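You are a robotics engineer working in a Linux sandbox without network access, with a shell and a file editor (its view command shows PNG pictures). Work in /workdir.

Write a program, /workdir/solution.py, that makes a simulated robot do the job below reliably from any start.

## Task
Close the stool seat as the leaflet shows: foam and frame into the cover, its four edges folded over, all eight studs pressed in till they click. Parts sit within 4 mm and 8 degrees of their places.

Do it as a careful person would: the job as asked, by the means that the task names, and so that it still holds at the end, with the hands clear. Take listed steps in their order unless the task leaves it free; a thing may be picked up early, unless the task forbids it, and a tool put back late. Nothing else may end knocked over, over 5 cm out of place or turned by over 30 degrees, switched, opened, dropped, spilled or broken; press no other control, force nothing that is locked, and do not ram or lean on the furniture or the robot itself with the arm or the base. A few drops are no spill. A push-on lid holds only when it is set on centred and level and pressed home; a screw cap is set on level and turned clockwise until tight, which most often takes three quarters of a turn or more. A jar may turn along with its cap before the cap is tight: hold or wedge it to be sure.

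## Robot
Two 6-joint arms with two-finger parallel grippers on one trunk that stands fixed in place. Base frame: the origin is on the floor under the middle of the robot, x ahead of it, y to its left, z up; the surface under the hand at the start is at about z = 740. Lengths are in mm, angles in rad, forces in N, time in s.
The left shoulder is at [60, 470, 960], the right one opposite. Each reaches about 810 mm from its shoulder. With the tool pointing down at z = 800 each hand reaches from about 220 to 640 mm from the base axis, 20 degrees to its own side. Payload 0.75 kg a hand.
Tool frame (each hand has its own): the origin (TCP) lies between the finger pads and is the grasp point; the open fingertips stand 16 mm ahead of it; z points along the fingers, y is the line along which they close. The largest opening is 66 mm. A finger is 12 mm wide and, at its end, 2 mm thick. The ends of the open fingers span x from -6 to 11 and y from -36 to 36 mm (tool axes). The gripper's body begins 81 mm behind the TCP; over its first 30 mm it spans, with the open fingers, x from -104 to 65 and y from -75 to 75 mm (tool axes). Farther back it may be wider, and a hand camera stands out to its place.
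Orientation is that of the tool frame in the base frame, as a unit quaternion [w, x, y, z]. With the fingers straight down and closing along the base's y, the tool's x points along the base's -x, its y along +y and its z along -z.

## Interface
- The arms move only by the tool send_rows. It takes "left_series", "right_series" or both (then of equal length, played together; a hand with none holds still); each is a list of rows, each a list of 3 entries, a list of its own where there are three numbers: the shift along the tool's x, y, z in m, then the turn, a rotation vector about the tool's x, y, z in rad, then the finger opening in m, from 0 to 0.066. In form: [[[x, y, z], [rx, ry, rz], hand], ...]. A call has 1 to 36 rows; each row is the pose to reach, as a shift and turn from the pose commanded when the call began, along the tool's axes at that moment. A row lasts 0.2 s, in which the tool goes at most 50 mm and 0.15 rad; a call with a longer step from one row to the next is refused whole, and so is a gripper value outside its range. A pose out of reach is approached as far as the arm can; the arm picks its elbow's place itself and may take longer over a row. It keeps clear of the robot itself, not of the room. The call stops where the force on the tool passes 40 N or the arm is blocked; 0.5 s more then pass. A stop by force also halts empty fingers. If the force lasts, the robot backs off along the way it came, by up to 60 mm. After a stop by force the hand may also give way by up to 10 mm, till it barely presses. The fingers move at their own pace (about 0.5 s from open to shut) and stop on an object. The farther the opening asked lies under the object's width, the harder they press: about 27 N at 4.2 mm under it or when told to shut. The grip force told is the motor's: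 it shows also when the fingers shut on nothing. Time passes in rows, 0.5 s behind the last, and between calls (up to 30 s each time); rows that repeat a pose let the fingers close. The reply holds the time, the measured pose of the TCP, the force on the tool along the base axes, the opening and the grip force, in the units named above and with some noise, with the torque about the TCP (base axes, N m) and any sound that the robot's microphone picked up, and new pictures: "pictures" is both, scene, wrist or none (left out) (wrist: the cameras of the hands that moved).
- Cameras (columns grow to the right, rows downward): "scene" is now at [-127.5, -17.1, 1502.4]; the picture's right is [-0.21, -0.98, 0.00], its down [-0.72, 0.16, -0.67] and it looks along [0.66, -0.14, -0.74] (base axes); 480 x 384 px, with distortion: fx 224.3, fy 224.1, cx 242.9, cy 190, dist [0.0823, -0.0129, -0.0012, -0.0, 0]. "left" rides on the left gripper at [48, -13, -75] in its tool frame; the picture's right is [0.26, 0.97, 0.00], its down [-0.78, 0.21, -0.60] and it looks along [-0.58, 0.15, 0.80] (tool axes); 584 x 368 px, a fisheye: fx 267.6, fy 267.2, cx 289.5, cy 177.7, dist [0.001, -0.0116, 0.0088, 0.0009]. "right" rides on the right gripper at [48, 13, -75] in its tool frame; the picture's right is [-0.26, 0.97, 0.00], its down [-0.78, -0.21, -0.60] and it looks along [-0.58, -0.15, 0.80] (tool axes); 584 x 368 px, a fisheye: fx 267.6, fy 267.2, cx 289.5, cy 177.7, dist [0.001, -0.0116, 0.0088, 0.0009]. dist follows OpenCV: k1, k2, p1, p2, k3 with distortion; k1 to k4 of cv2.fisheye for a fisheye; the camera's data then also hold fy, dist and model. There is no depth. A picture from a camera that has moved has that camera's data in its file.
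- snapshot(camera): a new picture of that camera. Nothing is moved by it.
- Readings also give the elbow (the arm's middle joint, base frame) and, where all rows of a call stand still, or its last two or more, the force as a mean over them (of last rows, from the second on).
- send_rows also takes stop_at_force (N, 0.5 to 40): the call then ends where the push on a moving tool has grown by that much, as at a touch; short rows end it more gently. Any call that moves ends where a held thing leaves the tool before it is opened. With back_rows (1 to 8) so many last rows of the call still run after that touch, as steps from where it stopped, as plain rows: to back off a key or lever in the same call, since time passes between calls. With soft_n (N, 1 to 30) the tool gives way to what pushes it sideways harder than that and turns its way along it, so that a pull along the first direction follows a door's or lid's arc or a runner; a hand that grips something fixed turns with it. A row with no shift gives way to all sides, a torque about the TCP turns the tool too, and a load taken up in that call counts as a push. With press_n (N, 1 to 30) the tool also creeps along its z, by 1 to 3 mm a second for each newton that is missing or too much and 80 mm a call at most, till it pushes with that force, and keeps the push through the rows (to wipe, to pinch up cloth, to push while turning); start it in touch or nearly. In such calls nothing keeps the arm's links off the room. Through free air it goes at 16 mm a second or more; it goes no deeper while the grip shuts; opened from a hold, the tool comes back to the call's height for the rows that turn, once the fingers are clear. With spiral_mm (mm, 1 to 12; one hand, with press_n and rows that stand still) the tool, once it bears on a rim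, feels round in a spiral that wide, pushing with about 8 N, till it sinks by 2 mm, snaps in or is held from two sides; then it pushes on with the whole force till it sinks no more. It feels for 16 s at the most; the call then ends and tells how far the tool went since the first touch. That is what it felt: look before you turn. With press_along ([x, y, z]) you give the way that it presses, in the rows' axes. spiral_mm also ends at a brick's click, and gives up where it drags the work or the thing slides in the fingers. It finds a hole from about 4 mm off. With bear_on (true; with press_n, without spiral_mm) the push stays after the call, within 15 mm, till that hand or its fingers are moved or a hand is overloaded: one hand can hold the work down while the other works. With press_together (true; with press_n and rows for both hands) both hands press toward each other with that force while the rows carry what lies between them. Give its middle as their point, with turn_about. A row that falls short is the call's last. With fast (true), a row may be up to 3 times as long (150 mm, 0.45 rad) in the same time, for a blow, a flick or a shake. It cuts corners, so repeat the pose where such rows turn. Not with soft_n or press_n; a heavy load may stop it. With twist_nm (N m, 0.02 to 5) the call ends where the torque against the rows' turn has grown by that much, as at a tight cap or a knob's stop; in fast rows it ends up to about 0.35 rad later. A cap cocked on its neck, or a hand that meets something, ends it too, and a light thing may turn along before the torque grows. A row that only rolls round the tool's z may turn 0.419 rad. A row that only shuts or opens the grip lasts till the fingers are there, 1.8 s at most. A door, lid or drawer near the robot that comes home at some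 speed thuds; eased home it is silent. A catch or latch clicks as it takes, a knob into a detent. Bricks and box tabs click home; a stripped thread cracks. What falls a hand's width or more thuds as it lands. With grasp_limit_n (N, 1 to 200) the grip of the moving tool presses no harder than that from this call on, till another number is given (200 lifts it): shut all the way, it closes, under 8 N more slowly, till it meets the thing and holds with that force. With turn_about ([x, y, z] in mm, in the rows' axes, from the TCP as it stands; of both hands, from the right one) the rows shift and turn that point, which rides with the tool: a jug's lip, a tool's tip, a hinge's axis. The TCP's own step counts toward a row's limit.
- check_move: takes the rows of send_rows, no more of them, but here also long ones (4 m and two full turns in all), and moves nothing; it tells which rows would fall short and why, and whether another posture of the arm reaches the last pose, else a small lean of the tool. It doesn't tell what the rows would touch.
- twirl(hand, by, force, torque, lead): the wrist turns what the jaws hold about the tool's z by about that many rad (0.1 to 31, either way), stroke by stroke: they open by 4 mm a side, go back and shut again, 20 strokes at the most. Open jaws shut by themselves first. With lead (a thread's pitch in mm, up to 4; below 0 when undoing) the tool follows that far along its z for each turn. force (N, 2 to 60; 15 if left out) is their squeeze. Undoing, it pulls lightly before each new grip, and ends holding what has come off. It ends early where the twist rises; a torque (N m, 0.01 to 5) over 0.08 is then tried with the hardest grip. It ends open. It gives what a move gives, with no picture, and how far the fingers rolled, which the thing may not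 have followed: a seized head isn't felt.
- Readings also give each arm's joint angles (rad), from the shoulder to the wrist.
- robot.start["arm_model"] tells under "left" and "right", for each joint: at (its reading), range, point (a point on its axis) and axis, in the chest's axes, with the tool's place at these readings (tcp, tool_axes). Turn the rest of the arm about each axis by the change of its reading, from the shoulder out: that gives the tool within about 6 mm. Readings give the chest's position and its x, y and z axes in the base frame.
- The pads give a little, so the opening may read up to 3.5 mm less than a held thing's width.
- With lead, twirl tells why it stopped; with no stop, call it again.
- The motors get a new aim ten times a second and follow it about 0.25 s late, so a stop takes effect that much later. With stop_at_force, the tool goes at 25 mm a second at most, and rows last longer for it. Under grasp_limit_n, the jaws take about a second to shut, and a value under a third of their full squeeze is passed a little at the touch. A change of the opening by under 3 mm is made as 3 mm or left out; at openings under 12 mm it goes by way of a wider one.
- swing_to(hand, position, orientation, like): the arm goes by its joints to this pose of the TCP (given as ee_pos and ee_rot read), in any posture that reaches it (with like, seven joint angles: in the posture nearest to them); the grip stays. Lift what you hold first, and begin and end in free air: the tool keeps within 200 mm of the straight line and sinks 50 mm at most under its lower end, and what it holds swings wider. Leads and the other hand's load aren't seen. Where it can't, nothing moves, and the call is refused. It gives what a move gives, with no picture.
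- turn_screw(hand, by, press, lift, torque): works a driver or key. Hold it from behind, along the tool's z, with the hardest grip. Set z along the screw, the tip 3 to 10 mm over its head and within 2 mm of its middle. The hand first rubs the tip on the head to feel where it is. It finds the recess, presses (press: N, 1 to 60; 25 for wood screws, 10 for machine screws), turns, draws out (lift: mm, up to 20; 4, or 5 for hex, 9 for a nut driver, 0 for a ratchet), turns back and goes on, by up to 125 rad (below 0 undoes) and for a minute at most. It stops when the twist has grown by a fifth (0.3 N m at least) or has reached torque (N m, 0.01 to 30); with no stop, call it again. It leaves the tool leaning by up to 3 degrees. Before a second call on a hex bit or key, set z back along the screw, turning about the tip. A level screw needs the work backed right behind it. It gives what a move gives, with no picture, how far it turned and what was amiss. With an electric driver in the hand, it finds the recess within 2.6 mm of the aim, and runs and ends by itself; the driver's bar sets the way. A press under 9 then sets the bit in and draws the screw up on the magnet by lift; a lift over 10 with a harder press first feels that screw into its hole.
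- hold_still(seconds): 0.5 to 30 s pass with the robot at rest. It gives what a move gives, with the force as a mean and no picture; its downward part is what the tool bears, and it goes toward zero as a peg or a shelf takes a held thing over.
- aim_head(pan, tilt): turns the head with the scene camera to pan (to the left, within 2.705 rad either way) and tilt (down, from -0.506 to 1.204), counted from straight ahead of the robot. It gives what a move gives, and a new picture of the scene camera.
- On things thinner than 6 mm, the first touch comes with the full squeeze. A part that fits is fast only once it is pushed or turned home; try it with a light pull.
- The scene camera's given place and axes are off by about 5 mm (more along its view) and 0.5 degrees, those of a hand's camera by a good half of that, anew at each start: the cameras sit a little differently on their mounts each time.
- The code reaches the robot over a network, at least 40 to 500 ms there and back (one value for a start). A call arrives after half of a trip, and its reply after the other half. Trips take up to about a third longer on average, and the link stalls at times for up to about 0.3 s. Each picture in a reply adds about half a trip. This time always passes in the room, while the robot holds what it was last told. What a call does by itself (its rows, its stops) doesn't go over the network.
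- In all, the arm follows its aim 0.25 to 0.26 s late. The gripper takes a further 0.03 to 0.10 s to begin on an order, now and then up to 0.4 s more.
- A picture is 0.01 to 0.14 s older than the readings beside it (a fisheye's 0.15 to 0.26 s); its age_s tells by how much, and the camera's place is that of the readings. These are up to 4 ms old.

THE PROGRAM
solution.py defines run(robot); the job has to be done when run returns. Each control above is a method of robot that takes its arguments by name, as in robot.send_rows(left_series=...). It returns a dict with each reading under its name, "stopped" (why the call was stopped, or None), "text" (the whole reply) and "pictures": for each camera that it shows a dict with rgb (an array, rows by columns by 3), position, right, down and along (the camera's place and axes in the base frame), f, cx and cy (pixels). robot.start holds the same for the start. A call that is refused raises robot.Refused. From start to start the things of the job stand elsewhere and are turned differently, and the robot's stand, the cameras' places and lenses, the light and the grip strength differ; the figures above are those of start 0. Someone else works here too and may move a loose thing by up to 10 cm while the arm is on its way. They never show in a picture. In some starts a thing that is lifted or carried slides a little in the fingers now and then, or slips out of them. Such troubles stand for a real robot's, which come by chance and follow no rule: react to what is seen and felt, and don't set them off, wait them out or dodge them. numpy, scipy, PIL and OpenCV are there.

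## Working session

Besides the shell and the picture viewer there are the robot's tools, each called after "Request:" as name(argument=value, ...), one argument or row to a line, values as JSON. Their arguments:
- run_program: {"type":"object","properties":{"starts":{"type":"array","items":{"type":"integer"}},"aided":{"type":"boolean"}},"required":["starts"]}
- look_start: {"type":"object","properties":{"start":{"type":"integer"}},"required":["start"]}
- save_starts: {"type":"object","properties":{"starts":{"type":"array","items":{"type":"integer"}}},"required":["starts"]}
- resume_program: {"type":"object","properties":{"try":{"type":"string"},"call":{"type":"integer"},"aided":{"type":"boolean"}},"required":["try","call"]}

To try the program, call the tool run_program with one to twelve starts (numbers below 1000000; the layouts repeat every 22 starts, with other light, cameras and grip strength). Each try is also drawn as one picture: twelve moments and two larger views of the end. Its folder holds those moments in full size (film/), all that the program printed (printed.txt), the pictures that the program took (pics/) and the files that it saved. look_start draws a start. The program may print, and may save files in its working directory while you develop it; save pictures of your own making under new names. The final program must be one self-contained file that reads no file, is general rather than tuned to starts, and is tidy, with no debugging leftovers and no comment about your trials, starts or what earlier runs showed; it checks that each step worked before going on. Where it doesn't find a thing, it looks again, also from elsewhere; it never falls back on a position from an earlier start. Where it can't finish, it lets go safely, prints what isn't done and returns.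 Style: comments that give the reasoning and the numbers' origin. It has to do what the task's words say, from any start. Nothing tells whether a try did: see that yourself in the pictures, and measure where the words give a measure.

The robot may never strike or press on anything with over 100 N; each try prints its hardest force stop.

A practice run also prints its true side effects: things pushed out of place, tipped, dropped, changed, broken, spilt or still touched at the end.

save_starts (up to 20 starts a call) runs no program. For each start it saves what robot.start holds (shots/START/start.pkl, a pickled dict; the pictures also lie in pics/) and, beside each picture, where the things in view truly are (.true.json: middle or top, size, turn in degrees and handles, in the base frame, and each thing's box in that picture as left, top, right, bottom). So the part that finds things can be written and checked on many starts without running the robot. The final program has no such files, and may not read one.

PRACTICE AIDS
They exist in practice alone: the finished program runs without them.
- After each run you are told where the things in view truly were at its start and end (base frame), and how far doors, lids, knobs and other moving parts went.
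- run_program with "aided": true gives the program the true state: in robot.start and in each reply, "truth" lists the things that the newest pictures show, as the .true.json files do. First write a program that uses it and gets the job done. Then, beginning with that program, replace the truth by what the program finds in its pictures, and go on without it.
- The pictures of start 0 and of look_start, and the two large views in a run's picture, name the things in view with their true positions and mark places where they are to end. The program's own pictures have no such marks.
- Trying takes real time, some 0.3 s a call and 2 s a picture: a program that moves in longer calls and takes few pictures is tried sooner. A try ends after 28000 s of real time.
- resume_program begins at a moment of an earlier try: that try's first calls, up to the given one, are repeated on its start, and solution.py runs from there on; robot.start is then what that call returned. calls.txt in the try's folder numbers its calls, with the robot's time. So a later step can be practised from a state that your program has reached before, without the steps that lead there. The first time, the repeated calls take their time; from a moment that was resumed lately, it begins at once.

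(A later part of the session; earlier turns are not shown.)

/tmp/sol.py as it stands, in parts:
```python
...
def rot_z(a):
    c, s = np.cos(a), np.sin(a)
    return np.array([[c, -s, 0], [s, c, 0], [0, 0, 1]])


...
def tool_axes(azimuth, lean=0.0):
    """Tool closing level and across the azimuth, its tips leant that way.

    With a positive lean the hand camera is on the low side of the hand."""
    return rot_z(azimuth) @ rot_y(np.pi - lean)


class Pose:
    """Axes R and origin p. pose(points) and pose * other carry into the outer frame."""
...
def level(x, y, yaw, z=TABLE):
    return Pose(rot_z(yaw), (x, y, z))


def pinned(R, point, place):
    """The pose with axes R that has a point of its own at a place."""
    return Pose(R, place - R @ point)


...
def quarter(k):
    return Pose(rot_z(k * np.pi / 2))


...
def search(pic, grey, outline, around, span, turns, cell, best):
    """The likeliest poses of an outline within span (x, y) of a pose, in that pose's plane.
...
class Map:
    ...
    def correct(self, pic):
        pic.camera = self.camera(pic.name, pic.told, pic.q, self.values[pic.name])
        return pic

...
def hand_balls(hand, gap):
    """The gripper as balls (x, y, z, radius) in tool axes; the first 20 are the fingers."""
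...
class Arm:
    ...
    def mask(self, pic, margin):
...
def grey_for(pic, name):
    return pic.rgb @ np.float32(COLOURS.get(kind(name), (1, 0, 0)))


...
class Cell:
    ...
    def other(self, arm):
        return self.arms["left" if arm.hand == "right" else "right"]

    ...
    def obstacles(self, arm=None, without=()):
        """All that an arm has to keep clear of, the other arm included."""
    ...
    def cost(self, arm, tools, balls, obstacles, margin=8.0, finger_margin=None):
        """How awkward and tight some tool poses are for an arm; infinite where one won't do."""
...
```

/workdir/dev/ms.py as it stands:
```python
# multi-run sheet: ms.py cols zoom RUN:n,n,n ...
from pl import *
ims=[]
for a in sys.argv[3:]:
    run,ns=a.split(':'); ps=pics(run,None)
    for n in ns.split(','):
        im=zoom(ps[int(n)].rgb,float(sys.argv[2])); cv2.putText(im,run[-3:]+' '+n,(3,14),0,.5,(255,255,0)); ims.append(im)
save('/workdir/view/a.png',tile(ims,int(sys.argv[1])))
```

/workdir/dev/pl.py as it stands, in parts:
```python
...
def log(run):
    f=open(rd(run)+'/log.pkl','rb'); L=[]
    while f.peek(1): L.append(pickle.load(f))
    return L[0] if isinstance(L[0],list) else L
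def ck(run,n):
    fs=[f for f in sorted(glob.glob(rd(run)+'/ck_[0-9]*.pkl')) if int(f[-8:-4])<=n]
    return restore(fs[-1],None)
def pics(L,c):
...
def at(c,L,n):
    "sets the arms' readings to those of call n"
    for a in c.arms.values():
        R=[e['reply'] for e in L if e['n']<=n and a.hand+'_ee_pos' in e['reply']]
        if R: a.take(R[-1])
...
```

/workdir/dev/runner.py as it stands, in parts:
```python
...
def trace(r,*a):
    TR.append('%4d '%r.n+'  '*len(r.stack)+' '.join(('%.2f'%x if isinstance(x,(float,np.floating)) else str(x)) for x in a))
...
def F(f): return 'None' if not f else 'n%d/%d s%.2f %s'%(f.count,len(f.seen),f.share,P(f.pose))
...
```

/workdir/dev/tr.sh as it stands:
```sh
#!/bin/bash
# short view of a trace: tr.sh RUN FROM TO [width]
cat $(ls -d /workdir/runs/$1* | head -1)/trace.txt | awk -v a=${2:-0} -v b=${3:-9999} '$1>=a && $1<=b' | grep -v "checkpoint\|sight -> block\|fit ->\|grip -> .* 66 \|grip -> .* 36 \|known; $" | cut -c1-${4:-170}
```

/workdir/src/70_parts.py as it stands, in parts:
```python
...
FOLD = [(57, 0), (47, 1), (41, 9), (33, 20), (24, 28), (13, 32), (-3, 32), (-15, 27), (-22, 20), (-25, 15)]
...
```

```bash
cd /workdir/dev; ./tr.sh 057_start5 95 150 190; echo; ./tr.sh 057_start17 95 150 190 | head -30; echo; ./tr.sh 057_start2 66 135 200 | grep -v "sight"
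```

```text
  97     sight -> cover n112/208 s0.99 (403.0 -48.0 739.4 y90.6 t0.3)T(405 -43 764 y-89 t0)
  97   see_load -> n68/74 s0.92 (403.8 -47.6 818.7 y-89.2 t0.7)T(407 -42 838 y-88 t1) rel(0.2 -0.7 79.3 y-179.7 t0.5) F[  5.  -11.9  -5.8]
 100     sight -> cover n112/204 s0.99 (402.1 -48.0 739.4 y90.7 t0.4)T(405 -43 764 y-89 t0)
 100   see_load -> n66/73 s0.90 (401.6 -49.5 796.5 y-89.7 t0.3)T(405 -44 816 y-89 t0) rel(-1.7 1.0 57.1 y179.6 t0.2) F[  5.9 -11.6  -2.7]
 102     sight -> cover n164/244 s0.98 (402.5 -48.4 738.8 y90.6 t0.4)T(405 -43 764 y-89 t0)
 102   see_load -> n65/73 s0.89 (402.3 -49.5 745.1 y-89.5 t0.4)T(406 -43 764 y-89 t0) rel(-1.2 0.3 6.4 y179.9 t0.3) F[-6.1  9.2  8.1]
 104   grip -> left 48 47.7 at [413.06 -49.14 759.02] F[-1.3  2.9  4.7]
 106 put_in frame
 106   take_part frame
 107     locate -> frame(344.3 -348.7 740.1 y174.1 t0.0)T(350 -344 750 y-5 t0) cover(402.9 -48.0 740.2 y90.5 t0.0)T(405 -43 764 y-89 t0)
 109     sight -> frame n94/334 s0.98 (342.5 -349.0 740.6 y174.0 t0.4)T(350 -344 750 y-5 t0)
 111     sight -> frame n92/334 s1.00 (342.7 -349.0 740.1 y174.0 t0.3)T(350 -344 750 y-5 t0)
 114     grip -> right 0 54.3 at [ 450.57 -359.03  746.8 ] F[-6.  -2.3  6.2]
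 117   !! heard None stopped stopped in row 13 (right hand): the held thing left the tool; the commanded pose is now the measured one put_in
 117 TROUBLE in put_in the frame has slipped out of the fingers
 117 recover
 122     seek frame
 124   locate -> cover(397.5 -48.2 740.1 y89.4 t0.0)T(403 -43 764 y-89 t0) frame(412.3 -197.2 761.0 y44.7 t0.5)T(375 -199 813 y-44 t0)
 124 put_in frame
 124   take_part frame
 127       seek frame
 129     locate -> frame(385.3 -205.3 797.5 y48.5 t11.2)T(375 -199 813 y-44 t0) cover(397.5 -48.4 740.1 y89.4 t0.0)T(403 -43 764 y-89 t0)
 132     sight -> frame NoneT(375 -199 813 y-44 t0)
 133     sight -> frame NoneT(375 -199 813 y-44 t0)
 133   TROUBLE in take_part the frame is not where it was
 133 recover
 138     seek frame
 140   locate -> cover(397.5 -48.3 740.1 y89.4 t0.0)T(403 -43 764 y-89 t0) frame(381.7 -220.3 756.4 y44.6 t0.5)T(375 -199 813 y-44 t0)
 140 put_in frame
 140   take_part frame
 141     locate -> frame(417.8 -236.9 740.0 y134.8 t0.0)T(375 -199 813 y-44 t0) cover(397.5 -48.3 740.1 y89.5 t0.0)T(403 -43 764 y-89 t0)
 143     sight -> frame NoneT(375 -200 814 y-44 t4)
 144     sight -> frame NoneT(375 -200 814 y-44 t4)
 144   TROUBLE in take_part the frame is not where it was
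 144 recover
 150     seek frame

  96     sight -> cover n176/228 s0.98 (398.3 -0.6 739.1 y89.5 t0.2)T(400 8 764 y-90 t0)
  96   see_load -> n57/63 s0.90 (398.1 -0.4 744.4 y-90.8 t0.5)T(400 8 764 y-90 t0) rel(0.1 0.2 5.3 y179.7 t0.4) F[-2.2  0.9  8.8]
  98   grip -> left 48 48.2 at [405.98   1.03 761.76] F[-1.9  2.8  3.7]
 100 put_in frame
 100   take_part frame
 101     locate -> frame(391.7 -387.9 740.0 y175.3 t0.0)T(399 -381 750 y-4 t0) cover(396.5 0.3 740.3 y89.6 t0.0)T(400 8 764 y-90 t0)
 103     sight -> frame n161/334 s1.00 (390.8 -388.0 739.7 y175.2 t0.3)T(399 -381 750 y-4 t0)
 106     sight -> frame n127/334 s0.98 (390.9 -388.1 739.7 y175.2 t0.3)T(399 -381 750 y-4 t0)
 111     grip -> right 0 49.3 at [ 400.23 -291.79  747.26] F[0.6 1.  6.5]
 113     !! heard None stopped stopped in row 10 (right hand): the held thing left the tool; the commanded pose is now the measured one put_in/take_part
 113   TROUBLE in take_part the frame has slipped out of the fingers
 113 recover
 118   locate -> cover(396.5 0.3 740.3 y89.6 t0.0)T(400 8 764 y-90 t0) frame(388.9 -380.9 740.1 y174.6 t0.0)T(396 -374 750 y-5 t0)
 118 put_in frame
 118   take_part frame
 119     locate -> frame(388.9 -380.9 740.1 y174.6 t0.0)T(396 -374 750 y-5 t0) cover(396.5 0.3 740.3 y89.6 t0.0)T(400 8 764 y-90 t0)
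 122     sight -> frame n157/334 s0.99 (387.7 -381.4 739.6 y174.4 t0.2)T(396 -374 750 y-5 t0)
 125     sight -> frame n126/334 s0.97 (388.0 -381.2 739.5 y174.5 t0.2)T(396 -374 750 y-5 t0)
 128     grip -> right 0 49.3 at [ 396.12 -285.52  747.14] F[-5.6 -3.4  4.6]
 131   watch left frame
 134     sight -> cover n80/156 s0.99 (396.6 1.3 739.3 y89.4 t0.1)T(400 8 764 y-90 t0)
 134   see_load -> n236/292 s0.98 (394.0 -2.6 836.0 y-90.5 t1.6)T(398 4 845 y90 t2) rel(-3.8 2.7 96.6 y-179.9 t1.6) F[ -7.6 -16.   -5.6]
 141     sight -> cover n118/207 s0.94 (397.0 2.2 740.7 y89.5 t0.2)T(400 8 764 y-90 t0)
 141   see_load -> n240/291 s0.98 (396.9 -0.5 817.3 y-90.9 t0.4)T(400 6 826 y90 t0) rel(-2.5 0.1 76.6 y179.7 t0.3) F[ -6.1 -12.   -5.3]
 145     sight -> cover n144/214 s1.00 (396.8 1.5 739.7 y89.4 t0.3)T(400 8 764 y-90 t0)
 145   see_load -> n242/291 s1.00 (396.3 2.6 797.6 y-90.2 t0.3)T(400 9 807 y91 t0) rel(1.3 0.4 57.9 y-179.6 t0.2) F[ -1.7  -3.5 -10. ]
 147     sight -> cover n141/213 s0.99 (396.9 1.6 739.6 y89.4 t0.3)T(400 8 764 y-90 t0)
 147   see_load -> n241/281 s1.00 (397.9 1.6 785.0 y-90.9 t0.4)T(401 8 795 y90 t0) rel(0.2 -1.0 45.4 y179.7 t0.2) F[-2.1 -0.6  2.9]
 149   grip -> right 60 60.3 at [305.12   1.52 790.49] F[-1.8 -3.7  0.6]

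  75       locate -> cover(410.7 0.3 740.2 y85.3 t0.0)T(405 -2 764 y-95 t0)
  86       locate -> cover(398.8 1.8 740.2 y86.2 t0.0)T(393 -1 764 y-94 t0)
  87     grip -> left 48 48.0 at [327.35 441.04 994.26] F[ 7.6 -0.9  2.3]
  95     grip -> left 0 24.5 at [346.69 341.44 759.57] F[-2.9  1.9  3.5]
  98   watch right foam
 100   see_load -> n70/74 s0.95 (395.6 8.2 841.1 y-93.5 t1.0)T(390 4 860 y-94 t1) rel(4.9 3.9 101.6 y-179.8 t1.0) F[-8.5 13.4  0. ]
 105   see_load -> n69/74 s0.93 (399.5 3.8 818.4 y-93.7 t0.3)T(393 1 837 y-94 t0) rel(1.2 -0.3 79.0 y180.0 t0.2) F[ 3.6 -5.  -6. ]
 110   see_load -> n64/72 s0.89 (399.7 2.7 797.0 y-93.5 t0.6)T(393 0 815 y-94 t1) rel(-0.4 -0.3 57.5 y-179.9 t0.5) F[  8.3 -14.1  -2.6]
 112   see_load -> n54/66 s0.82 (399.0 2.6 747.4 y-93.6 t0.3)T(393 1 764 y-94 t0) rel(-0.4 0.4 8.0 y-179.9 t0.3) F[-3.6  4.2  8.9]
 112 TROUBLE in put_in the foam has not gone right into the cover
 112 recover
 118   locate -> cover(398.8 1.6 740.2 y86.2 t0.0)T(393 -1 764 y-94 t0) frame(359.6 -336.2 740.1 y173.0 t0.0)T(351 -339 750 y-8 t0)
 118 put_in foam
 119   watch right foam
 121   see_load -> n93/103 s0.90 (398.8 2.6 839.0 y-93.4 t1.3)T(394 -1 858 y-94 t0) rel(-1.0 1.1 101.4 y-179.7 t1.1) F[-8.  13.9 -0.4]
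 126   see_load -> n85/93 s0.91 (399.2 2.6 816.8 y-94.2 t0.5)T(393 1 835 y-94 t1) rel(-0.4 0.8 78.4 y179.6 t0.5) F[ 3.5 -7.  -5.6]
 133   see_load -> n78/85 s0.92 (399.0 2.8 794.3 y-93.4 t0.5)T(394 1 813 y-94 t0) rel(0.2 0.7 56.1 y-179.7 t0.5) F[ 4.5 -8.6 -5.7]
 135   see_load -> n78/85 s0.92 (400.8 2.2 745.9 y-94.0 t0.0)T(393 1 764 y-94 t0) rel(-0.1 -0.4 7.7 y179.8 t0.2) F[-3.4  4.6 12.7]
 135 TROUBLE in put_in the foam has not gone right into the cover
 135 recover
```

```bash
cd /workdir/dev; grep -n "TROUBLE\|!!" ../runs/057_start1/trace.txt | head -12| cut -c1-150;  grep -n "TROUBLE\|!!" ../runs/057_start11/trace.txt | head -8| cut -c1-150; python3 - <<'E'
from pl import *
for run in '057_start1','057_start11','057_start7':
    L=log(run); known=[]
    print(run)
    for e in L:
        for t in e['reply'].get('truth') or []:
            if isinstance(t,dict) and t.get('name')=='seat stud':
                x=np.array(t['centre'])
                if not any(np.linalg.norm(x-k)<4 for k in known) and (x[2]<803):
                    known.append(x); print('  ',e['n'],x,t['tilt'],e['tag'])
E
```

```text
95: 156   !! heard thud stopped None fold
112: 196   !! heard thud stopped None fold
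123: 209   !! heard thud stopped None fold
134: 223   !! heard thud stopped None fold
144: 231     TROUBLE in see_stud a stud is not where it was
172: 272   TROUBLE in take_stud a stud is harder to get at than it seemed
235: 373     TROUBLE in see_stud a stud is not where it was
358: 529   TROUBLE in take_stud no loose stud is to be seen
403: 566   TROUBLE in take_stud no loose stud is to be seen
452: 601   TROUBLE in take_stud no loose stud is to be seen
498: 641   TROUBLE in take_stud no loose stud is to be seen
549: 680   TROUBLE in take_stud no loose stud is to be seen
62: 119   TROUBLE in take_part the frame is not where it was
98: 183   !! heard thud stopped None fold
112: 214   !! heard thud stopped None fold
123: 227   !! heard thud stopped None fold
134: 241   !! heard thud stopped None fold
216: 397     !! heard thud stopped None set_stud/grip
220: 399   TROUBLE in see_seated a stud is not in its hole
240: 434   !! heard thud stopped None set_stud
057_start1
   1 [640. 139. 754.] 0 survey
   1 [564. 260. 754.] 0 survey
   1 [ 698. -532.  754.] 0 survey
   1 [ 580. -196.  754.] 0 survey
   1 [ 713. -410.  754.] 0 survey
   9 [709. 429. 754.] 0 survey/calibrate
   9 [666. 335. 754.] 0 survey/calibrate
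   22 [610.   6. 754.] 0 survey/calibrate
   372 [725. 434. 754.] 108 set_stud/take_stud
   373 [793. 456. 750.] 90 set_stud/take_stud/see_stud
057_start11
   1 [738. 324. 754.] 0 survey
   1 [ 675. -368.  754.] 0 survey
   1 [ 695. -549.  754.] 0 survey
   1 [ 749. -329.  754.] 0 survey
   1 [ 637. -559.  754.] 0 survey
   9 [702. 217. 754.] 0 survey/calibrate
   9 [582. 390. 754.] 0 survey/calibrate
   9 [642. 235. 754.] 0 survey/calibrate
   466 [422. -41. 796.] 90 set_stud/grip
057_start7
   1 [598. 219. 754.] 0 survey
   1 [614. 283. 754.] 0 survey
   1 [ 643. -380.  754.] 0 survey
   1 [ 594. -175.  754.] 0 survey
   1 [ 424. -225.  754.] 0 survey
   1 [ 617. -333.  754.] 180 survey
   21 [550. 111. 754.] 0 survey/calibrate
   27 [583. -31. 754.] 0 survey/calibrate
   410 [ 627. -377.  754.] 180 set_stud/take_stud
   411 [ 632. -398.  754.] 180 set_stud/take_stud/see_stud
   476 [ 366. -348.  765.] 95 set_stud/lay_down
   479 [ 366. -347.  751.] 95 set_stud/lay_down
```

```bash
cd /workdir/dev; ./tr.sh 057_start1 355 380 200; ./tr.sh 057_start11 378 470 260;./tr.sh 057_start7 400 490 200; python3 ms.py 3 1 057_start1:372,373 057_start7:410,411 2>&1 | tail -1
```

```text
 355   see_held -> held[ 4.15  0.1  11.98] lean 30.5 world(467.1 -67.2 836.2 y4.5 t0.5) tip[467.03 -66.96 815.25]T(463 -62 828 t0)
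 355   see_eyelet -> [468.24 -68.43 809.18]
 367   lower -> True 1.0@5.5/0.0 0.8@4.6/0.0 1.3@1.6/0.0 0.4@-0.1/0.0 0.5@-0.3/0.0 0.5@-0.4/0.0 0.3@-3.2/0.0 0.6@-6.3/-0.8 0.3@-7.4/-0.6 0.4@-8.6/0.3 0.2@-12.9/-1.1 0.3@-13.1/-0.7 Fz[1 2 2 2 3 2 2 2 2
 370   see_seated -> [469.16 -68.44 821.53]T(464 -64 807 t0)
 370 set_stud
 370   take_stud
 373     TROUBLE in see_stud a stud is not where it was
 373 recover
 378   locate -> cover(368.0 1.3 740.3 y89.6 t0.0)T(363 5 764 y-90 t0)
 378 set_stud
 378   take_stud
 380       note_studs -> 2 known; (616 -3 762 t0 p12)
 380     see_stud -> stud(615.7 -2.9 762.2 y108.6 t0.4) sure=True pin=12T(610 6 754 t0)
 380   lower -> False 0.9@5.9/0.0 1.1@3.4/0.0 0.7@3.5/0.0 0.6@0.3/0.0 0.6@-3.5/0.0 0.8@-3.3/0.0 0.7@-4.2/0.0 0.8@-4.2/1.3 0.7@-5.4/3.1 0.9@-7.9/3.6 0.7@-10.1/4.4 Fz[3 2 3 2 2 2 2 2 3 3 4]
 384   see_held -> held[ 5.63  0.31 10.46] lean 23.8 world(420.0 -123.6 838.0 y84.1 t1.2) tip[ 419.8  -123.23  817.02]T(417 -127 830 t1)
 384   see_eyelet -> [ 421.6  -123.87  810.27]
 396   lower -> True 1.5@6.6/0.0 1.1@5.4/0.0 0.5@2.2/0.0 1.0@-1.2/0.0 0.7@-1.1/0.0 0.8@-2.1/0.0 0.9@-2.7/0.0 0.8@-4.1/1.4 0.8@-6.9/1.6 1.0@-8.7/2.4 1.4@-10.7/3.2 1.2@-12.9/3.8 Fz[ 1  3  2  1  1  1  1  4  4  6  8 12]
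 397     !! heard thud stopped None set_stud/grip
 399   TROUBLE in see_seated a stud is not in its hole
 399 recover
 403   locate -> cover(368.1 -4.8 740.4 y89.2 t0.0)T(365 -7 764 y-91 t0)
 403 set_stud
 403   take_stud
 405       note_studs -> 4 known; (708 -541 760 t2 p5)
 405     see_stud -> stud(708.1 -540.5 759.7 y-166.4 t2.4) sure=True pin=5T(695 -549 754 t0)
 407       note_studs -> 4 known; (709 -540 760 t3 p7)
 407     see_stud -> stud(708.7 -540.4 760.2 y-166.4 t2.5) sure=True pin=7T(695 -549 754 t0)
 413     grip -> right 0 18.6 at [ 711.46 -539.95  757.47] F[-18.5   5.3   4.3]
 415   see_held -> held[ 4.04  0.23 11.69] lean 30.6 world(692.2 -545.8 846.2 y20.0 t0.9) tip[ 691.89 -545.82  825.22]T(679 -553 840 t1)
 415   plan_setting -> [3, 1.4644655397280153]
 417   see_held -> held[ 4.84  0.38 10.04] lean 31.5 world(471.2 -77.0 867.7 y83.9 t0.5) tip[471.24 -77.2  846.69]T(469 -81 860 t1)
 417   see_eyelet -> [466.27 -75.94 809.08]
 420   see_held -> held[5.   0.35 9.79] lean 30.9 world(467.3 -76.8 838.4 y83.7 t0.8) tip[467.36 -76.55 817.41]T(465 -81 830 t2)
 420   see_eyelet -> [466.34 -76.07 809.36]
 432   lower -> True 1.4@6.4/0.0 1.2@2.8/0.0 1.0@1.2/0.0 0.6@0.4/0.0 0.4@-0.8/0.0 0.4@-0.9/0.0 0.9@-5.1/0.0 0.4@-5.7/-0.0 0.5@-6.5/0.9 0.1@-10.4/0.0 0.6@-10.3/1.3 0.4@-13.0/1.5 Fz[5 2 2 2 3 3 2 2 3 1 2 2]
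 434   !! heard thud stopped None set_stud
 435   see_seated -> [466.86 -75.12 821.21]T(464 -79 807 t0)
 435 set_stud
 435   take_stud
 437       note_studs -> 3 known; (772 -314 753 t59 p8) (684 -360 762 t1 p0)
 437     see_stud -> stud(683.8 -359.6 761.5 y-165.3 t1.0) sure=True pin=0T(675 -368 754 t0)
 439       note_studs -> 3 known; (684 -358 760 t2 p5)
 439     see_stud -> stud(683.6 -358.1 760.0 y-125.0 t2.2) sure=True pin=5T(675 -368 754 t0)
 441       note_studs -> 3 known; (684 -357 760 t5 p7)
 441     see_stud -> stud(684.3 -357.1 760.4 y-125.0 t5.4) sure=True pin=7T(675 -368 754 t0)
 446     grip -> right 0 18.4 at [ 686.66 -355.37  758.94] F[ 3.  -0.5  0.8]
 448   see_held -> held[ 4.34  0.19 10.84] lean 34.7 world(676.6 -372.9 847.4 y59.8 t0.5) tip[ 676.75 -372.77  826.37]T(668 -382 841 t0)
 448   plan_setting -> [5, 1.8246860716624647]
 450   see_held -> held[ 4.25  0.34 10.64] lean 35.7 world(306.7 -120.2 868.5 y104.7 t1.1) tip[ 306.95 -120.43  847.46]T(306 -122 862 t0)
 450   see_eyelet -> [ 304.94 -123.34  808.97]
 453   see_held -> held[4.85 0.26 9.57] lean 35.5 world(305.0 -124.5 837.8 y104.5 t0.8) tip[ 304.73 -124.46  816.76]T(303 -126 831 t1)
 453   see_eyelet -> [ 304.87 -123.68  809.11]
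 465   lower -> True 2.6@4.9/0.0 1.0@3.5/0.0 0.9@2.5/0.0 2.0@1.4/0.0 1.8@0.7/0.0 0.4@-4.0/0.0 1.1@-3.8/0.0 1.1@-3.8/1.7 0.7@-6.8/1.7 0.3@-9.3/1.9 0.1@-12.5/0.9 0.2@-13.2/1.2 Fz[4 2 2 3 4 2 4 2 3 6 2 5]
 468   see_seated -> [ 310.25 -119.94  820.69]T(308 -121 807 t0)
 468 set_stud
 468   take_stud
 468     make_room stud(771.7 -314.3 753.3 y21.5 t59.3) sure=True pin=8
 468   TROUBLE in take_stud no grip takes a stud
 468 recover
 405   lower -> True 0.9@6.0/0.0 0.9@2.7/0.0 0.4@2.2/0.0 0.5@1.2/0.0 1.8@0.3/0.0 0.3@-1.0/0.0 0.4@-3.5/0.0 0.2@-5.4/0.1 0.2@-7.5/0.0 0.4@-9.6/-0.1 0.5@-13.2/-1.8 0.5@-13.2/-1.2 Fz[2 3 2 3 2 3 1 3 2 3 
 408   see_seated -> [468.14  86.35 821.35]T(471 86 807 t0)
 408 set_stud
 408   take_stud
 411     TROUBLE in see_stud a stud is not where it was
 411 recover
 416   locate -> cover(368.0 13.8 740.3 y90.8 t0.0)T(371 14 764 y-90 t0)
 416 set_stud
 416   take_stud
 416     sweep 1 14
 417       locate -> cover(368.1 13.8 740.3 y90.8 t0.0)T(371 14 764 y-90 t0)
 423       note_studs -> 2 known; (633 -398 745 t180 p0) (593 -173 759 t2 p0)
 426       note_studs -> 2 known; (592 -172 760 t2 p5)
 426     see_stud -> stud(592.3 -172.2 760.4 y-116.7 t1.6) sure=True pin=5T(594 -175 754 t0)
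 428       note_studs -> 2 known; (593 -171 760 t1 p9)
 428     see_stud -> stud(592.7 -171.3 760.3 y-116.7 t1.1) sure=True pin=9T(594 -175 754 t0)
 435     grip -> right 0 18.2 at [ 592.39 -169.11  756.76] F[-0.3 -0.2  2.3]
 437   see_held -> held[ 3.29 -0.42 10.91] lean 29.7 world(587.8 -186.6 847.9 y69.8 t0.5) tip[ 587.64 -186.5   826.85]T(590 -189 841 t0)
 437   plan_setting -> [1, 0.23282495072307874]
 439   see_held -> held[ 3.71 -0.42 10.4 ] lean 30.3 world(265.7 -59.3 865.7 y13.1 t0.7) tip[265.41 -59.23 844.69]T(267 -59 857 t0)
 439   see_eyelet -> [265.84 -56.42 808.67]
 442   see_held -> held[ 3.22 -0.6  11.43] lean 31.5 world(267.2 -55.3 837.9 y13.2 t1.3) tip[266.77 -55.04 816.87]T(268 -55 830 t1)
 442   see_eyelet -> [265.67 -56.31 809.11]
 454   lower -> True 1.0@5.7/0.0 0.7@3.6/0.0 1.2@1.7/0.0 0.1@0.4/0.0 0.2@-0.6/0.0 0.2@-1.2/0.0 0.9@-4.5/0.0 0.7@-5.1/0.4 0.1@-7.0/0.9 0.5@-8.8/1.6 0.5@-13.3/-0.2 0.5@-13.4/0.2 Fz[4 3 1 1 2 1 3 2 2 2 2
 457   see_seated -> [266.71 -53.21 821.47]T(267 -53 807 t0)
 457 set_stud
 457   take_stud
 457     study stud(632.9 -398.5 745.1 y-36.9 t179.6) sure=True pin=0
 460         note_studs -> 1 known; (632 -397 745 t179 p10)
 460       see_stud -> stud(631.6 -396.8 745.2 y15.6 t178.9) sure=True pin=10T(632 -398 754 t180)
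 463       note_studs -> 1 known; (631 -400 746 t177 p15)
 463     see_stud -> stud(630.7 -399.6 746.2 y15.6 t177.4) sure=True pin=15T(632 -398 754 t180)
 466       note_studs -> 1 known; (631 -397 748 t178 p18)
 466     see_stud -> stud(630.7 -397.3 747.6 y15.6 t178.3) sure=True pin=18T(632 -398 754 t180)
 472     grip -> right 0 18.2 at [ 632.05 -400.8   748.9 ] F[2.5 1.5 3.3]
 474   see_held -> held[ 7.28  0.04 12.85] lean -130.4 world(621.2 -373.3 827.0 y109.8 t179.4) tip[ 621.3  -373.12  847.98]T(623 -376 833 t180)
 474   lay_down right
 481   study stud(360.9 -340.4 752.2 y121.9 t95.3) sure=False pin=0
 484       note_studs -> 1 known; (366 -341 748 t90 p11)
 484     see_stud -> stud(365.8 -340.5 748.2 y-66.8 t90.1) sure=True pin=11T(369 -347 750 t90)
 484 set_stud
 484   take_stud
 487       note_studs -> 1 known; (364 -340 749 t89 p17)
 487     see_stud -> stud(364.0 -339.5 749.3 y121.5 t89.1) sure=True pin=17T(369 -347 750 t90)
 489       note_studs -> 1 known; (364 -340 749 t91 p17)
 489     see_stud -> stud(363.9 -339.6 748.6 y-60.9 t91.0) sure=True pin=17T(369 -347 750 t90)
KeyError: 372
```

```bash
cd /workdir/dev; cat > t7.py <<'E'
import glob,re,sys,numpy as np
np.set_printoptions(precision=1,suppress=True,linewidth=200)
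R=[]
for f in sorted(sum((glob.glob('/workdir/runs/%s*/trace.txt'%r) for r in sys.argv[1:]),[])):
    L=open(f).read().split('\n')
    for i,l in enumerate(L):
        if 'lower ->' not in l: continue
        ok='True' in l; st=np.array(re.findall(r'([\d.]+)@(-?[\d.]+)/(-?[\d.]+)',l),float); F=np.array(re.search(r'Fz\[(.*)\]',l).group(1).split(),float)
        nxt=' '.join(L[i+1:i+6]); seated=ok and 'see_seated ->' in nxt
        R.append((f.split('/')[-2],l.split()[0],ok,seated,st[-1],F[-1]-np.median(F[:7]),F))
print(len(R))
a=np.array([[r[4][2],r[5]] for r in R if r[3]]); print('seated',len(a),'short',a[:,0].mean(),a[:,0].std(),np.sort(a[:,0])[-8:],'dF',a[:,1].mean(),a[:,1].std(),np.sort(a[:,1])[-8:])
for r in R:
    if not r[3] or r[4][2]>2.6 or r[5]>3.5: print(*r)
E
python3 t7.py 056 057
```

```text
124
seated 114 short 0.49210526315789477 1.2909363347968075 [2.5 2.5 2.6 2.7 2.7 3.1 3.2 3.3] dF 0.6842105263157895 1.4037280530454395 [3. 3. 3. 3. 3. 3. 3. 9.]
056_start19 509 False False [2.3 0.6 5.9] 12.0 [ 1.  2.  2.  1.  4. 13. 11. 12. 14.]
057_start11 380 False False [  0.7 -10.1   4.4] 2.0 [3. 2. 3. 2. 2. 2. 2. 2. 3. 3. 4.]
057_start11 396 True False [  1.2 -12.9   3.8] 11.0 [ 1.  3.  2.  1.  1.  1.  1.  4.  4.  6.  8. 12.]
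057_start17 287 True True [  0.4 -12.6   2.7] 2.0 [2. 1. 2. 1. 3. 2. 4. 4. 3. 3. 2. 4.]
057_start17 407 True True [  0.6 -12.9   3.1] 2.0 [4. 2. 3. 3. 3. 4. 4. 6. 4. 3. 3. 5.]
057_start19 290 False False [ 1.9 -3.9  4.6] 1.0 [3. 2. 4. 4. 3. 2. 1. 4. 4.]
057_start19 303 False False [ 1.4 -2.6  5.9] 5.0 [2. 2. 1. 2. 2. 1. 3. 6. 7.]
057_start4 287 False False [ 0.8 -9.2  5.3] 2.0 [3. 2. 2. 1. 3. 0. 2. 3. 3. 5. 4.]
057_start4 304 False False [  1.7 -11.6   4.1] 2.0 [ 4.  2.  1.  2. -5.  4.  3.  6.  3.  7.  7.  4.]
057_start4 352 False False [ 1.4 -9.7  4.8] 2.0 [4. 2. 3. 3. 2. 1. 1. 3. 5. 4. 4.]
057_start4 368 True True [  1.  -12.4   2.2] 9.0 [ 3.  3.  1.  1.  0.  1.  2.  2.  3.  8.  9. 10.]
057_start4 549 True True [  0.1 -14.6   2.7] 1.0 [1. 2. 2. 4. 2. 2. 1. 2. 3. 3. 4. 3.]
057_start9 246 False False [ 0.9 -7.4  4.1] 4.0 [1. 1. 1. 0. 4. 1. 2. 4. 3. 5.]
057_start9 260 False False [ 1.6 -7.5  4. ] 6.0 [0. 0. 0. 4. 4. 2. 0. 5. 4. 6.]
057_start9 373 True True [  0.8 -12.7   3.3] 2.0 [2. 2. 2. 4. 4. 4. 2. 4. 4. 4. 2. 4.]
057_start9 520 True True [  0.5 -12.8   3.2] 2.0 [4. 2. 2. 1. 2. 1. 2. 2. 2. 4. 4. 4.]
```

```bash
cd /workdir/dev; cat > t8.py <<'E'
from pl import *
import lib,collections
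c=ck('057_start6',148); c.studs=[]
for first in 57,52,48:
  lib.FOLD[0]=(first,0)
  src=open('/workdir/src/70_parts.py').read()
  for x in 400,395,390,385,380,375,370:
    out=[]
    for y,yaw in ((0,90),(-40,87),(40,94),(-80,97)):
        c.things['cover']=level(x,y,yaw*DEG)
        hinge = c.things["cover"] * quarter(1) * Pose(p=(HINGE[1], 0, RIM)); n=0
        for arm in c.arms.values():
            around = [c.obstacles(arm, (c.other(arm), *skip)) for skip in ((), ("cover",))]
            balls = hand_balls(arm.hand, 0)
            for (lean, roll), aside, along in itertools.product(((20, 0), (12, 180), (5, 180), (0, 180)), range(-40, 41, 10), (0, 40, -40, 70, -70)):
                R = rot(aside * DEG * OUT) @ tool_axes(np.pi, lean * DEG) @ rot_z(roll * DEG)
                hooks = [pinned(R, TIP, [out, along, up]) for out, up in [(first, 55), (first, 35)] + FOLD]
                tools = [hinge * hooks[i] for i in (0, 2, -1)]
                n+= c.cost(arm, tools, balls, around[1], 6, 3)<np.inf and c.cost(arm, tools, balls[20:], around[0], 5) < np.inf
        out.append(int(n))
    print(first,x,out)
E
python3 t8.py; grep -B6 "TROUBLE in clamp" ../runs/057_start19/trace.txt | cut -c1-170; grep -B8 "TROUBLE in see_held" ../runs/057_start7/trace.txt | cut -c1-170; python3 - <<'E'
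from pl import *
import collections
C=collections.Counter()
for r in glob.glob('/workdir/runs/05[5-7]*'):
    S=set()
    for e in log(r.split('/')[-1]):
        for t in e['reply'].get('truth') or []:
            if isinstance(t,dict) and t.get('name')=='seat stud' and t['centre'][2]<803 and 5<t['tilt']<175: S.add((tuple(t['centre']),t['tilt']))
    print(r[-12:],sorted(S,key=lambda s:s[1])[:8])
E
```

```text
57 400 [100, 84, 87, 57]
57 395 [44, 46, 45, 34]
57 390 [0, 9, 14, 17]
57 385 [0, 0, 0, 7]
57 380 [0, 0, 0, 1]
57 375 [0, 0, 0, 0]
57 370 [0, 0, 0, 0]
52 400 [123, 126, 131, 88]
52 395 [100, 85, 87, 57]
52 390 [44, 46, 46, 33]
52 385 [0, 9, 14, 17]
52 380 [0, 0, 0, 7]
52 375 [0, 0, 0, 1]
52 370 [0, 0, 0, 0]
48 400 [152, 159, 157, 108]
48 395 [100, 118, 124, 79]
48 390 [84, 75, 76, 54]
48 385 [42, 32, 42, 26]
48 380 [0, 5, 10, 13]
48 375 [0, 0, 0, 5]
48 370 [0, 0, 0, 0]
 626 draw_cover [364.   0. 740.]
 626 checkpoint 0626
 626 press_stud 1
 627   clamp left (-44.4 99.0 67.4 y-180.0 t150.0)
 628     grip -> left 66 66.1 at [323.62 442.44 992.31] F[ 4.5  0.  -1.5]
 630     sight -> cover n90/280 s0.80 (365.6 -17.6 746.8 y90.5 t0.9)T(367 0 764 y-90 t0)
 630   TROUBLE in clamp the cover is not where it was
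 487       note_studs -> 1 known; (364 -340 749 t89 p17)
 487     see_stud -> stud(364.0 -339.5 749.3 y121.5 t89.1) sure=True pin=17T(369 -347 750 t90)
 489         sight -> block right n29/72 s0.94 (553.7 -368.0 739.2 y93.0 t0.1)
 489       note_studs -> 1 known; (364 -340 749 t91 p17)
 489     see_stud -> stud(363.9 -339.6 748.6 y-60.9 t91.0) sure=True pin=17T(369 -347 750 t90)
 493     grip -> right 0 18.6 at [ 365.21 -341.78  747.36] F[-4.7 -3.6  3.5]
 495   see_held -> held[ 1.66 -0.42 13.47] lean 57.0 world(354.5 -324.3 830.7 y-65.6 t92.2) tip[ 365.24 -342.37  831.48]T(359 -331 832 t90)
 495   plan_setting -> [0, 2.262448545755854]
 497   TROUBLE in see_held the stud does not show in the fingers
s/056_start5 [((362.0, 351.0, 750.0), 90), ((359.0, 351.0, 753.0), 95), ((360.0, 350.0, 801.0), 95), ((360.0, 351.0, 765.0), 95)]
s/057_start5 []
s/057_start7 [((369.0, -346.0, 750.0), 90), ((369.0, -347.0, 750.0), 90), ((366.0, -346.0, 763.0), 95), ((366.0, -348.0, 765.0), 95), ((367.0, -347.0, 763.0), 95), ((366.0, -347.0, 751.0), 95)]
/057_start15 []
s/057_start1 [((793.0, 456.0, 750.0), 90), ((725.0, 434.0, 754.0), 108)]
/057_start19 [((369.0, 345.0, 750.0), 90), ((371.0, 345.0, 750.0), 90), ((370.0, 344.0, 766.0), 100), ((369.0, 343.0, 756.0), 100), ((371.0, 343.0, 767.0), 100), ((372.0, 343.0, 768.0), 101), ((372.0, 343.0, 767.0), 101)]
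s/055_start1 []
s/056_start8 [((408.0, -293.0, 768.0), 85), ((406.0, -294.0, 765.0), 85), ((407.0, -295.0, 754.0), 85), ((407.0, -293.0, 802.0), 85), ((407.0, -295.0, 766.0), 85), ((407.0, -295.0, 750.0), 90), ((533.0, -395.0, 750.0), 90)]
/057_start17 [((358.0, 355.0, 750.0), 90), ((358.0, 355.0, 751.0), 90), ((361.0, 350.0, 750.0), 90), ((359.0, 351.0, 753.0), 94), ((359.0, 353.0, 763.0), 94), ((361.0, 351.0, 764.0), 95), ((362.0, 351.0, 767.0), 95), ((361.0, 352.0, 764.0), 95)]
s/056_start1 []
/057_start11 [((423.0, -43.0, 796.0), 90), ((422.0, -41.0, 796.0), 90), ((422.0, -41.0, 795.0), 90)]
/056_start19 [((370.0, 344.0, 750.0), 90), ((372.0, 342.0, 765.0), 95), ((372.0, 343.0, 766.0), 95), ((368.0, 344.0, 755.0), 95), ((368.0, 343.0, 765.0), 95)]
s/057_start2 []
s/057_start6 []
s/055_start0 [((441.0, 461.0, 750.0), 92), ((441.0, 462.0, 752.0), 95), ((441.0, 462.0, 764.0), 95)]
s/057_start9 []
s/056_start6 [((333.0, -349.0, 750.0), 90), ((332.0, -349.0, 750.0), 90), ((331.0, -349.0, 766.0), 95), ((332.0, -349.0, 765.0), 95), ((330.0, -348.0, 764.0), 96), ((331.0, -348.0, 764.0), 96), ((330.0, -349.0, 754.0), 96)]
s/057_start4 []
/057_start10 []
s/056_start9 []
```

```bash
cd /workdir/dev; python3 ms.py 3 1 057_start5:124,129,132,123 057_start19:630 057_start7:497 2>&1 | tail -1; python3 -c "
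from pl import *
print(list(pics('057_start5',None))[-45:])"
```

```text
KeyError: 123
[111, 121, 122, 124, 125, 127, 129, 132, 133, 137, 138, 140, 141, 143, 144, 149, 150, 152, 153, 155, 157, 159, 161, 163, 165, 167, 169, 174, 175, 177, 178, 180, 182, 184, 186, 187, 191, 192, 194, 196, 197, 199, 201, 203, 204]
```

```bash
cd /workdir/dev; python3 ms.py 3 0.9 057_start5:122,124,129,132 057_start19:630 057_start7:497
```

```text
(no output)
```

View /workdir/view/a.png

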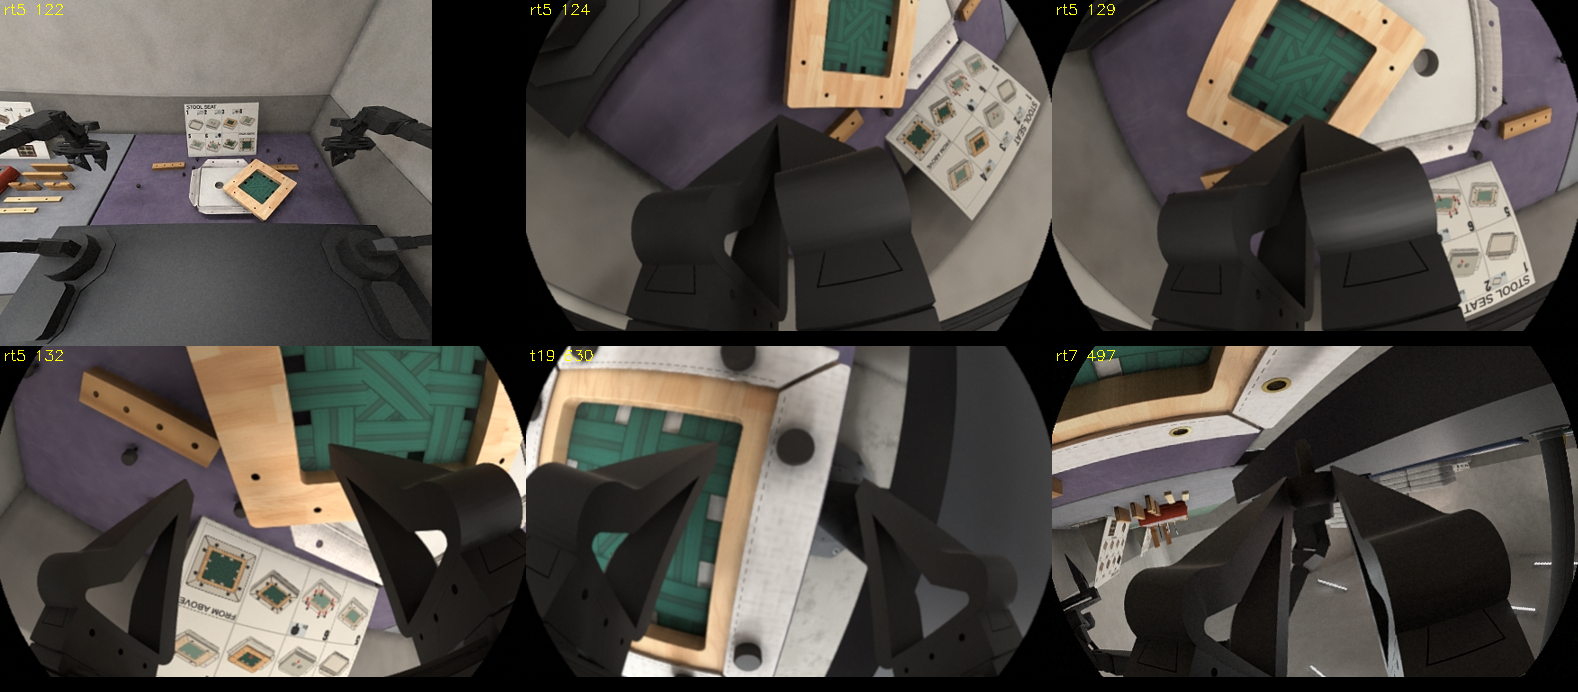

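```bash
cd /workdir/dev; cat > t8.py <<'E'
from pl import *
import time
def fit_fallen(self, pic, name, around, span):
    outline, grey = self.outline(name), grey_for(pic, name)
    fits = []
    for height in (0, 30, 60):
        for guess in search(pic, grey, outline, around + height * UP, span, np.arange(0, 180, 5) * DEG, 5.0, 3):
            for tilt in np.vstack([[0, 0], 15 * RING[::3]])[:5 if height else 1]:
                pose = Pose(guess.R @ rot(np.r_[tilt, 0] * DEG), guess.p)
                fits.append(Fit(pic, grey, outline, pose, (16, 12, 9, 6, 4, 3, 2, 2), 25, [12, 12, 4]))
    return sorted(fits, key=lambda fit: -fit.count)
L=log('057_start5'); ps=pics(L,None); c=ck('057_start5',124)
for n,p in ps.items():
    if n>=124 and p.name!='scene':
        at(c,L,n); c.arms[p.name].mask(c.map.correct(p),4); t=time.time()
        fs=fit_fallen(c,p,'frame',level(420,-160,0),(190,110))
        print(n,'%.1fs'%(time.time()-t),F(fs[0]),'|',sum(f.pose.p@f.pose.p>0 and np.linalg.norm(f.pose.p-fs[0].pose.p)<5 for f in fs),[F(f) for f in fs if np.linalg.norm(f.pose.p-fs[0].pose.p)>10][:1],[(t['centre'],t['yaw'],t['tilt']) for t in p.truth if 'frame' in t['name']])
E
python3 t8.py
```

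```text
124 1.3s n191/334 s0.92 (368.3 -202.1 802.8 y134.5 t0.7) | 19 ['n125/334 s0.55 (391.4 -204.5 788.4 y43.0 t6.0)'] [([375.0, -199.0, 813.0], -44.0, 0)]
129 1.4s n198/334 s0.98 (370.4 -202.7 802.9 y134.6 t0.2) | 20 ['n122/334 s0.55 (360.5 -190.7 761.4 y44.6 t0.3)'] [([375.0, -199.0, 813.0], -44.0, 0)]
132 1.5s n82/334 s0.93 (370.2 -203.9 803.8 y134.4 t0.3) | 3 ['n64/334 s0.32 (441.6 -190.7 743.4 y43.9 t1.6)'] [([375.0, -199.0, 813.0], -44.0, 0)]
140 1.6s n227/334 s0.96 (369.6 -204.9 803.5 y134.5 t0.7) | 12 ['n155/334 s0.59 (385.3 -223.9 756.4 y44.5 t0.5)'] [([375.0, -199.0, 813.0], -44.0, 0)]
143 1.5s n164/334 s0.88 (369.4 -203.8 803.8 y134.5 t3.7) | 3 ['n94/334 s0.46 (359.8 -175.4 795.0 y43.6 t5.8)'] [([375.0, -200.0, 814.0], -44.0, 4)]
152 1.6s n233/334 s0.93 (369.4 -203.6 803.4 y134.6 t0.3) | 11 ['n154/334 s0.57 (372.7 -196.1 766.7 y44.6 t0.6)'] [([375.0, -199.0, 813.0], -45.0, 0)]
157 1.6s n309/334 s0.99 (371.7 -203.1 804.0 y134.6 t0.3) | 9 ['n153/334 s0.50 (408.5 -245.7 775.5 y44.1 t2.9)'] [([375.0, -199.0, 813.0], -45.0, 0)]
159 1.7s n189/334 s0.83 (368.5 -204.2 803.8 y134.5 t0.2) | 17 ['n114/334 s0.46 (382.1 -200.4 762.7 y44.6 t0.5)'] [([375.0, -199.0, 813.0], -45.0, 0)]
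161 1.5s n257/334 s0.95 (372.2 -202.8 803.3 y134.4 t0.5) | 4 ['n174/334 s0.64 (363.1 -195.4 806.1 y134.1 t1.7)'] [([375.0, -199.0, 813.0], -45.0, 0)]
163 1.6s n63/334 s0.97 (366.4 -203.6 802.2 y134.6 t0.4) | 11 ['n61/334 s0.97 (368.0 -222.5 824.7 y44.4 t11.4)'] [([375.0, -199.0, 813.0], -45.0, 0)]
165 1.4s n146/334 s0.95 (374.4 -205.9 800.6 y135.0 t0.3) | 9 ['n126/334 s0.73 (399.1 -232.4 770.1 y134.9 t1.3)'] [([375.0, -199.0, 813.0], -45.0, 0)]
167 1.4s n69/334 s0.56 (502.0 -147.7 729.3 y90.8 t14.2) | 1 ['n67/334 s0.57 (467.0 -64.6 759.1 y91.6 t9.7)'] [([375.0, -199.0, 813.0], -45.0, 0)]
169 1.4s n68/334 s0.51 (513.5 -162.1 707.4 y88.9 t16.7) | 1 ['n64/334 s0.49 (482.7 -93.1 740.9 y90.1 t9.6)'] [([375.0, -199.0, 813.0], -45.0, 0)]
177 1.7s n285/334 s0.97 (370.5 -204.3 802.8 y134.4 t0.6) | 15 ['n158/334 s0.52 (367.6 -206.5 790.3 y134.6 t6.1)'] [([375.0, -199.0, 813.0], -45.0, 0)]
182 1.4s n281/334 s0.98 (370.6 -202.9 802.5 y134.3 t0.4) | 5 ['n199/334 s0.69 (362.1 -196.3 804.7 y133.7 t2.0)'] [([375.0, -199.0, 813.0], -45.0, 0)]
184 1.7s n163/334 s0.99 (368.9 -203.2 801.7 y134.5 t0.7) | 14 ['n117/334 s0.62 (395.8 -208.8 771.9 y43.3 t7.6)'] [([375.0, -199.0, 813.0], -45.0, 0)]
186 1.3s n170/334 s0.98 (370.8 -204.0 803.5 y134.6 t0.7) | 11 ['n121/334 s0.51 (387.6 -241.4 785.1 y44.6 t0.4)'] [([375.0, -199.0, 813.0], -45.0, 0)]
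194 1.5s n191/334 s0.83 (369.1 -203.9 802.7 y134.4 t0.6) | 14 ['n107/334 s0.58 (348.5 -230.8 830.8 y44.3 t1.0)'] [([375.0, -199.0, 813.0], -45.0, 0)]
196 1.5s n217/334 s0.98 (369.0 -204.3 802.7 y134.4 t0.5) | 18 ['n110/334 s0.45 (394.6 -209.5 778.6 y40.5 t12.6)'] [([375.0, -199.0, 813.0], -45.0, 0)]
201 1.4s n232/334 s0.96 (371.3 -201.3 804.1 y134.3 t0.6) | 6 ['n156/334 s0.53 (373.6 -213.3 765.9 y44.3 t0.9)'] [([375.0, -199.0, 813.0], -45.0, 0)]
203 1.6s n169/334 s0.99 (371.2 -203.4 803.6 y134.4 t0.7) | 11 ['n122/334 s0.52 (387.3 -240.6 784.5 y44.5 t0.5)'] [([375.0, -199.0, 813.0], -45.0, 0)]
```

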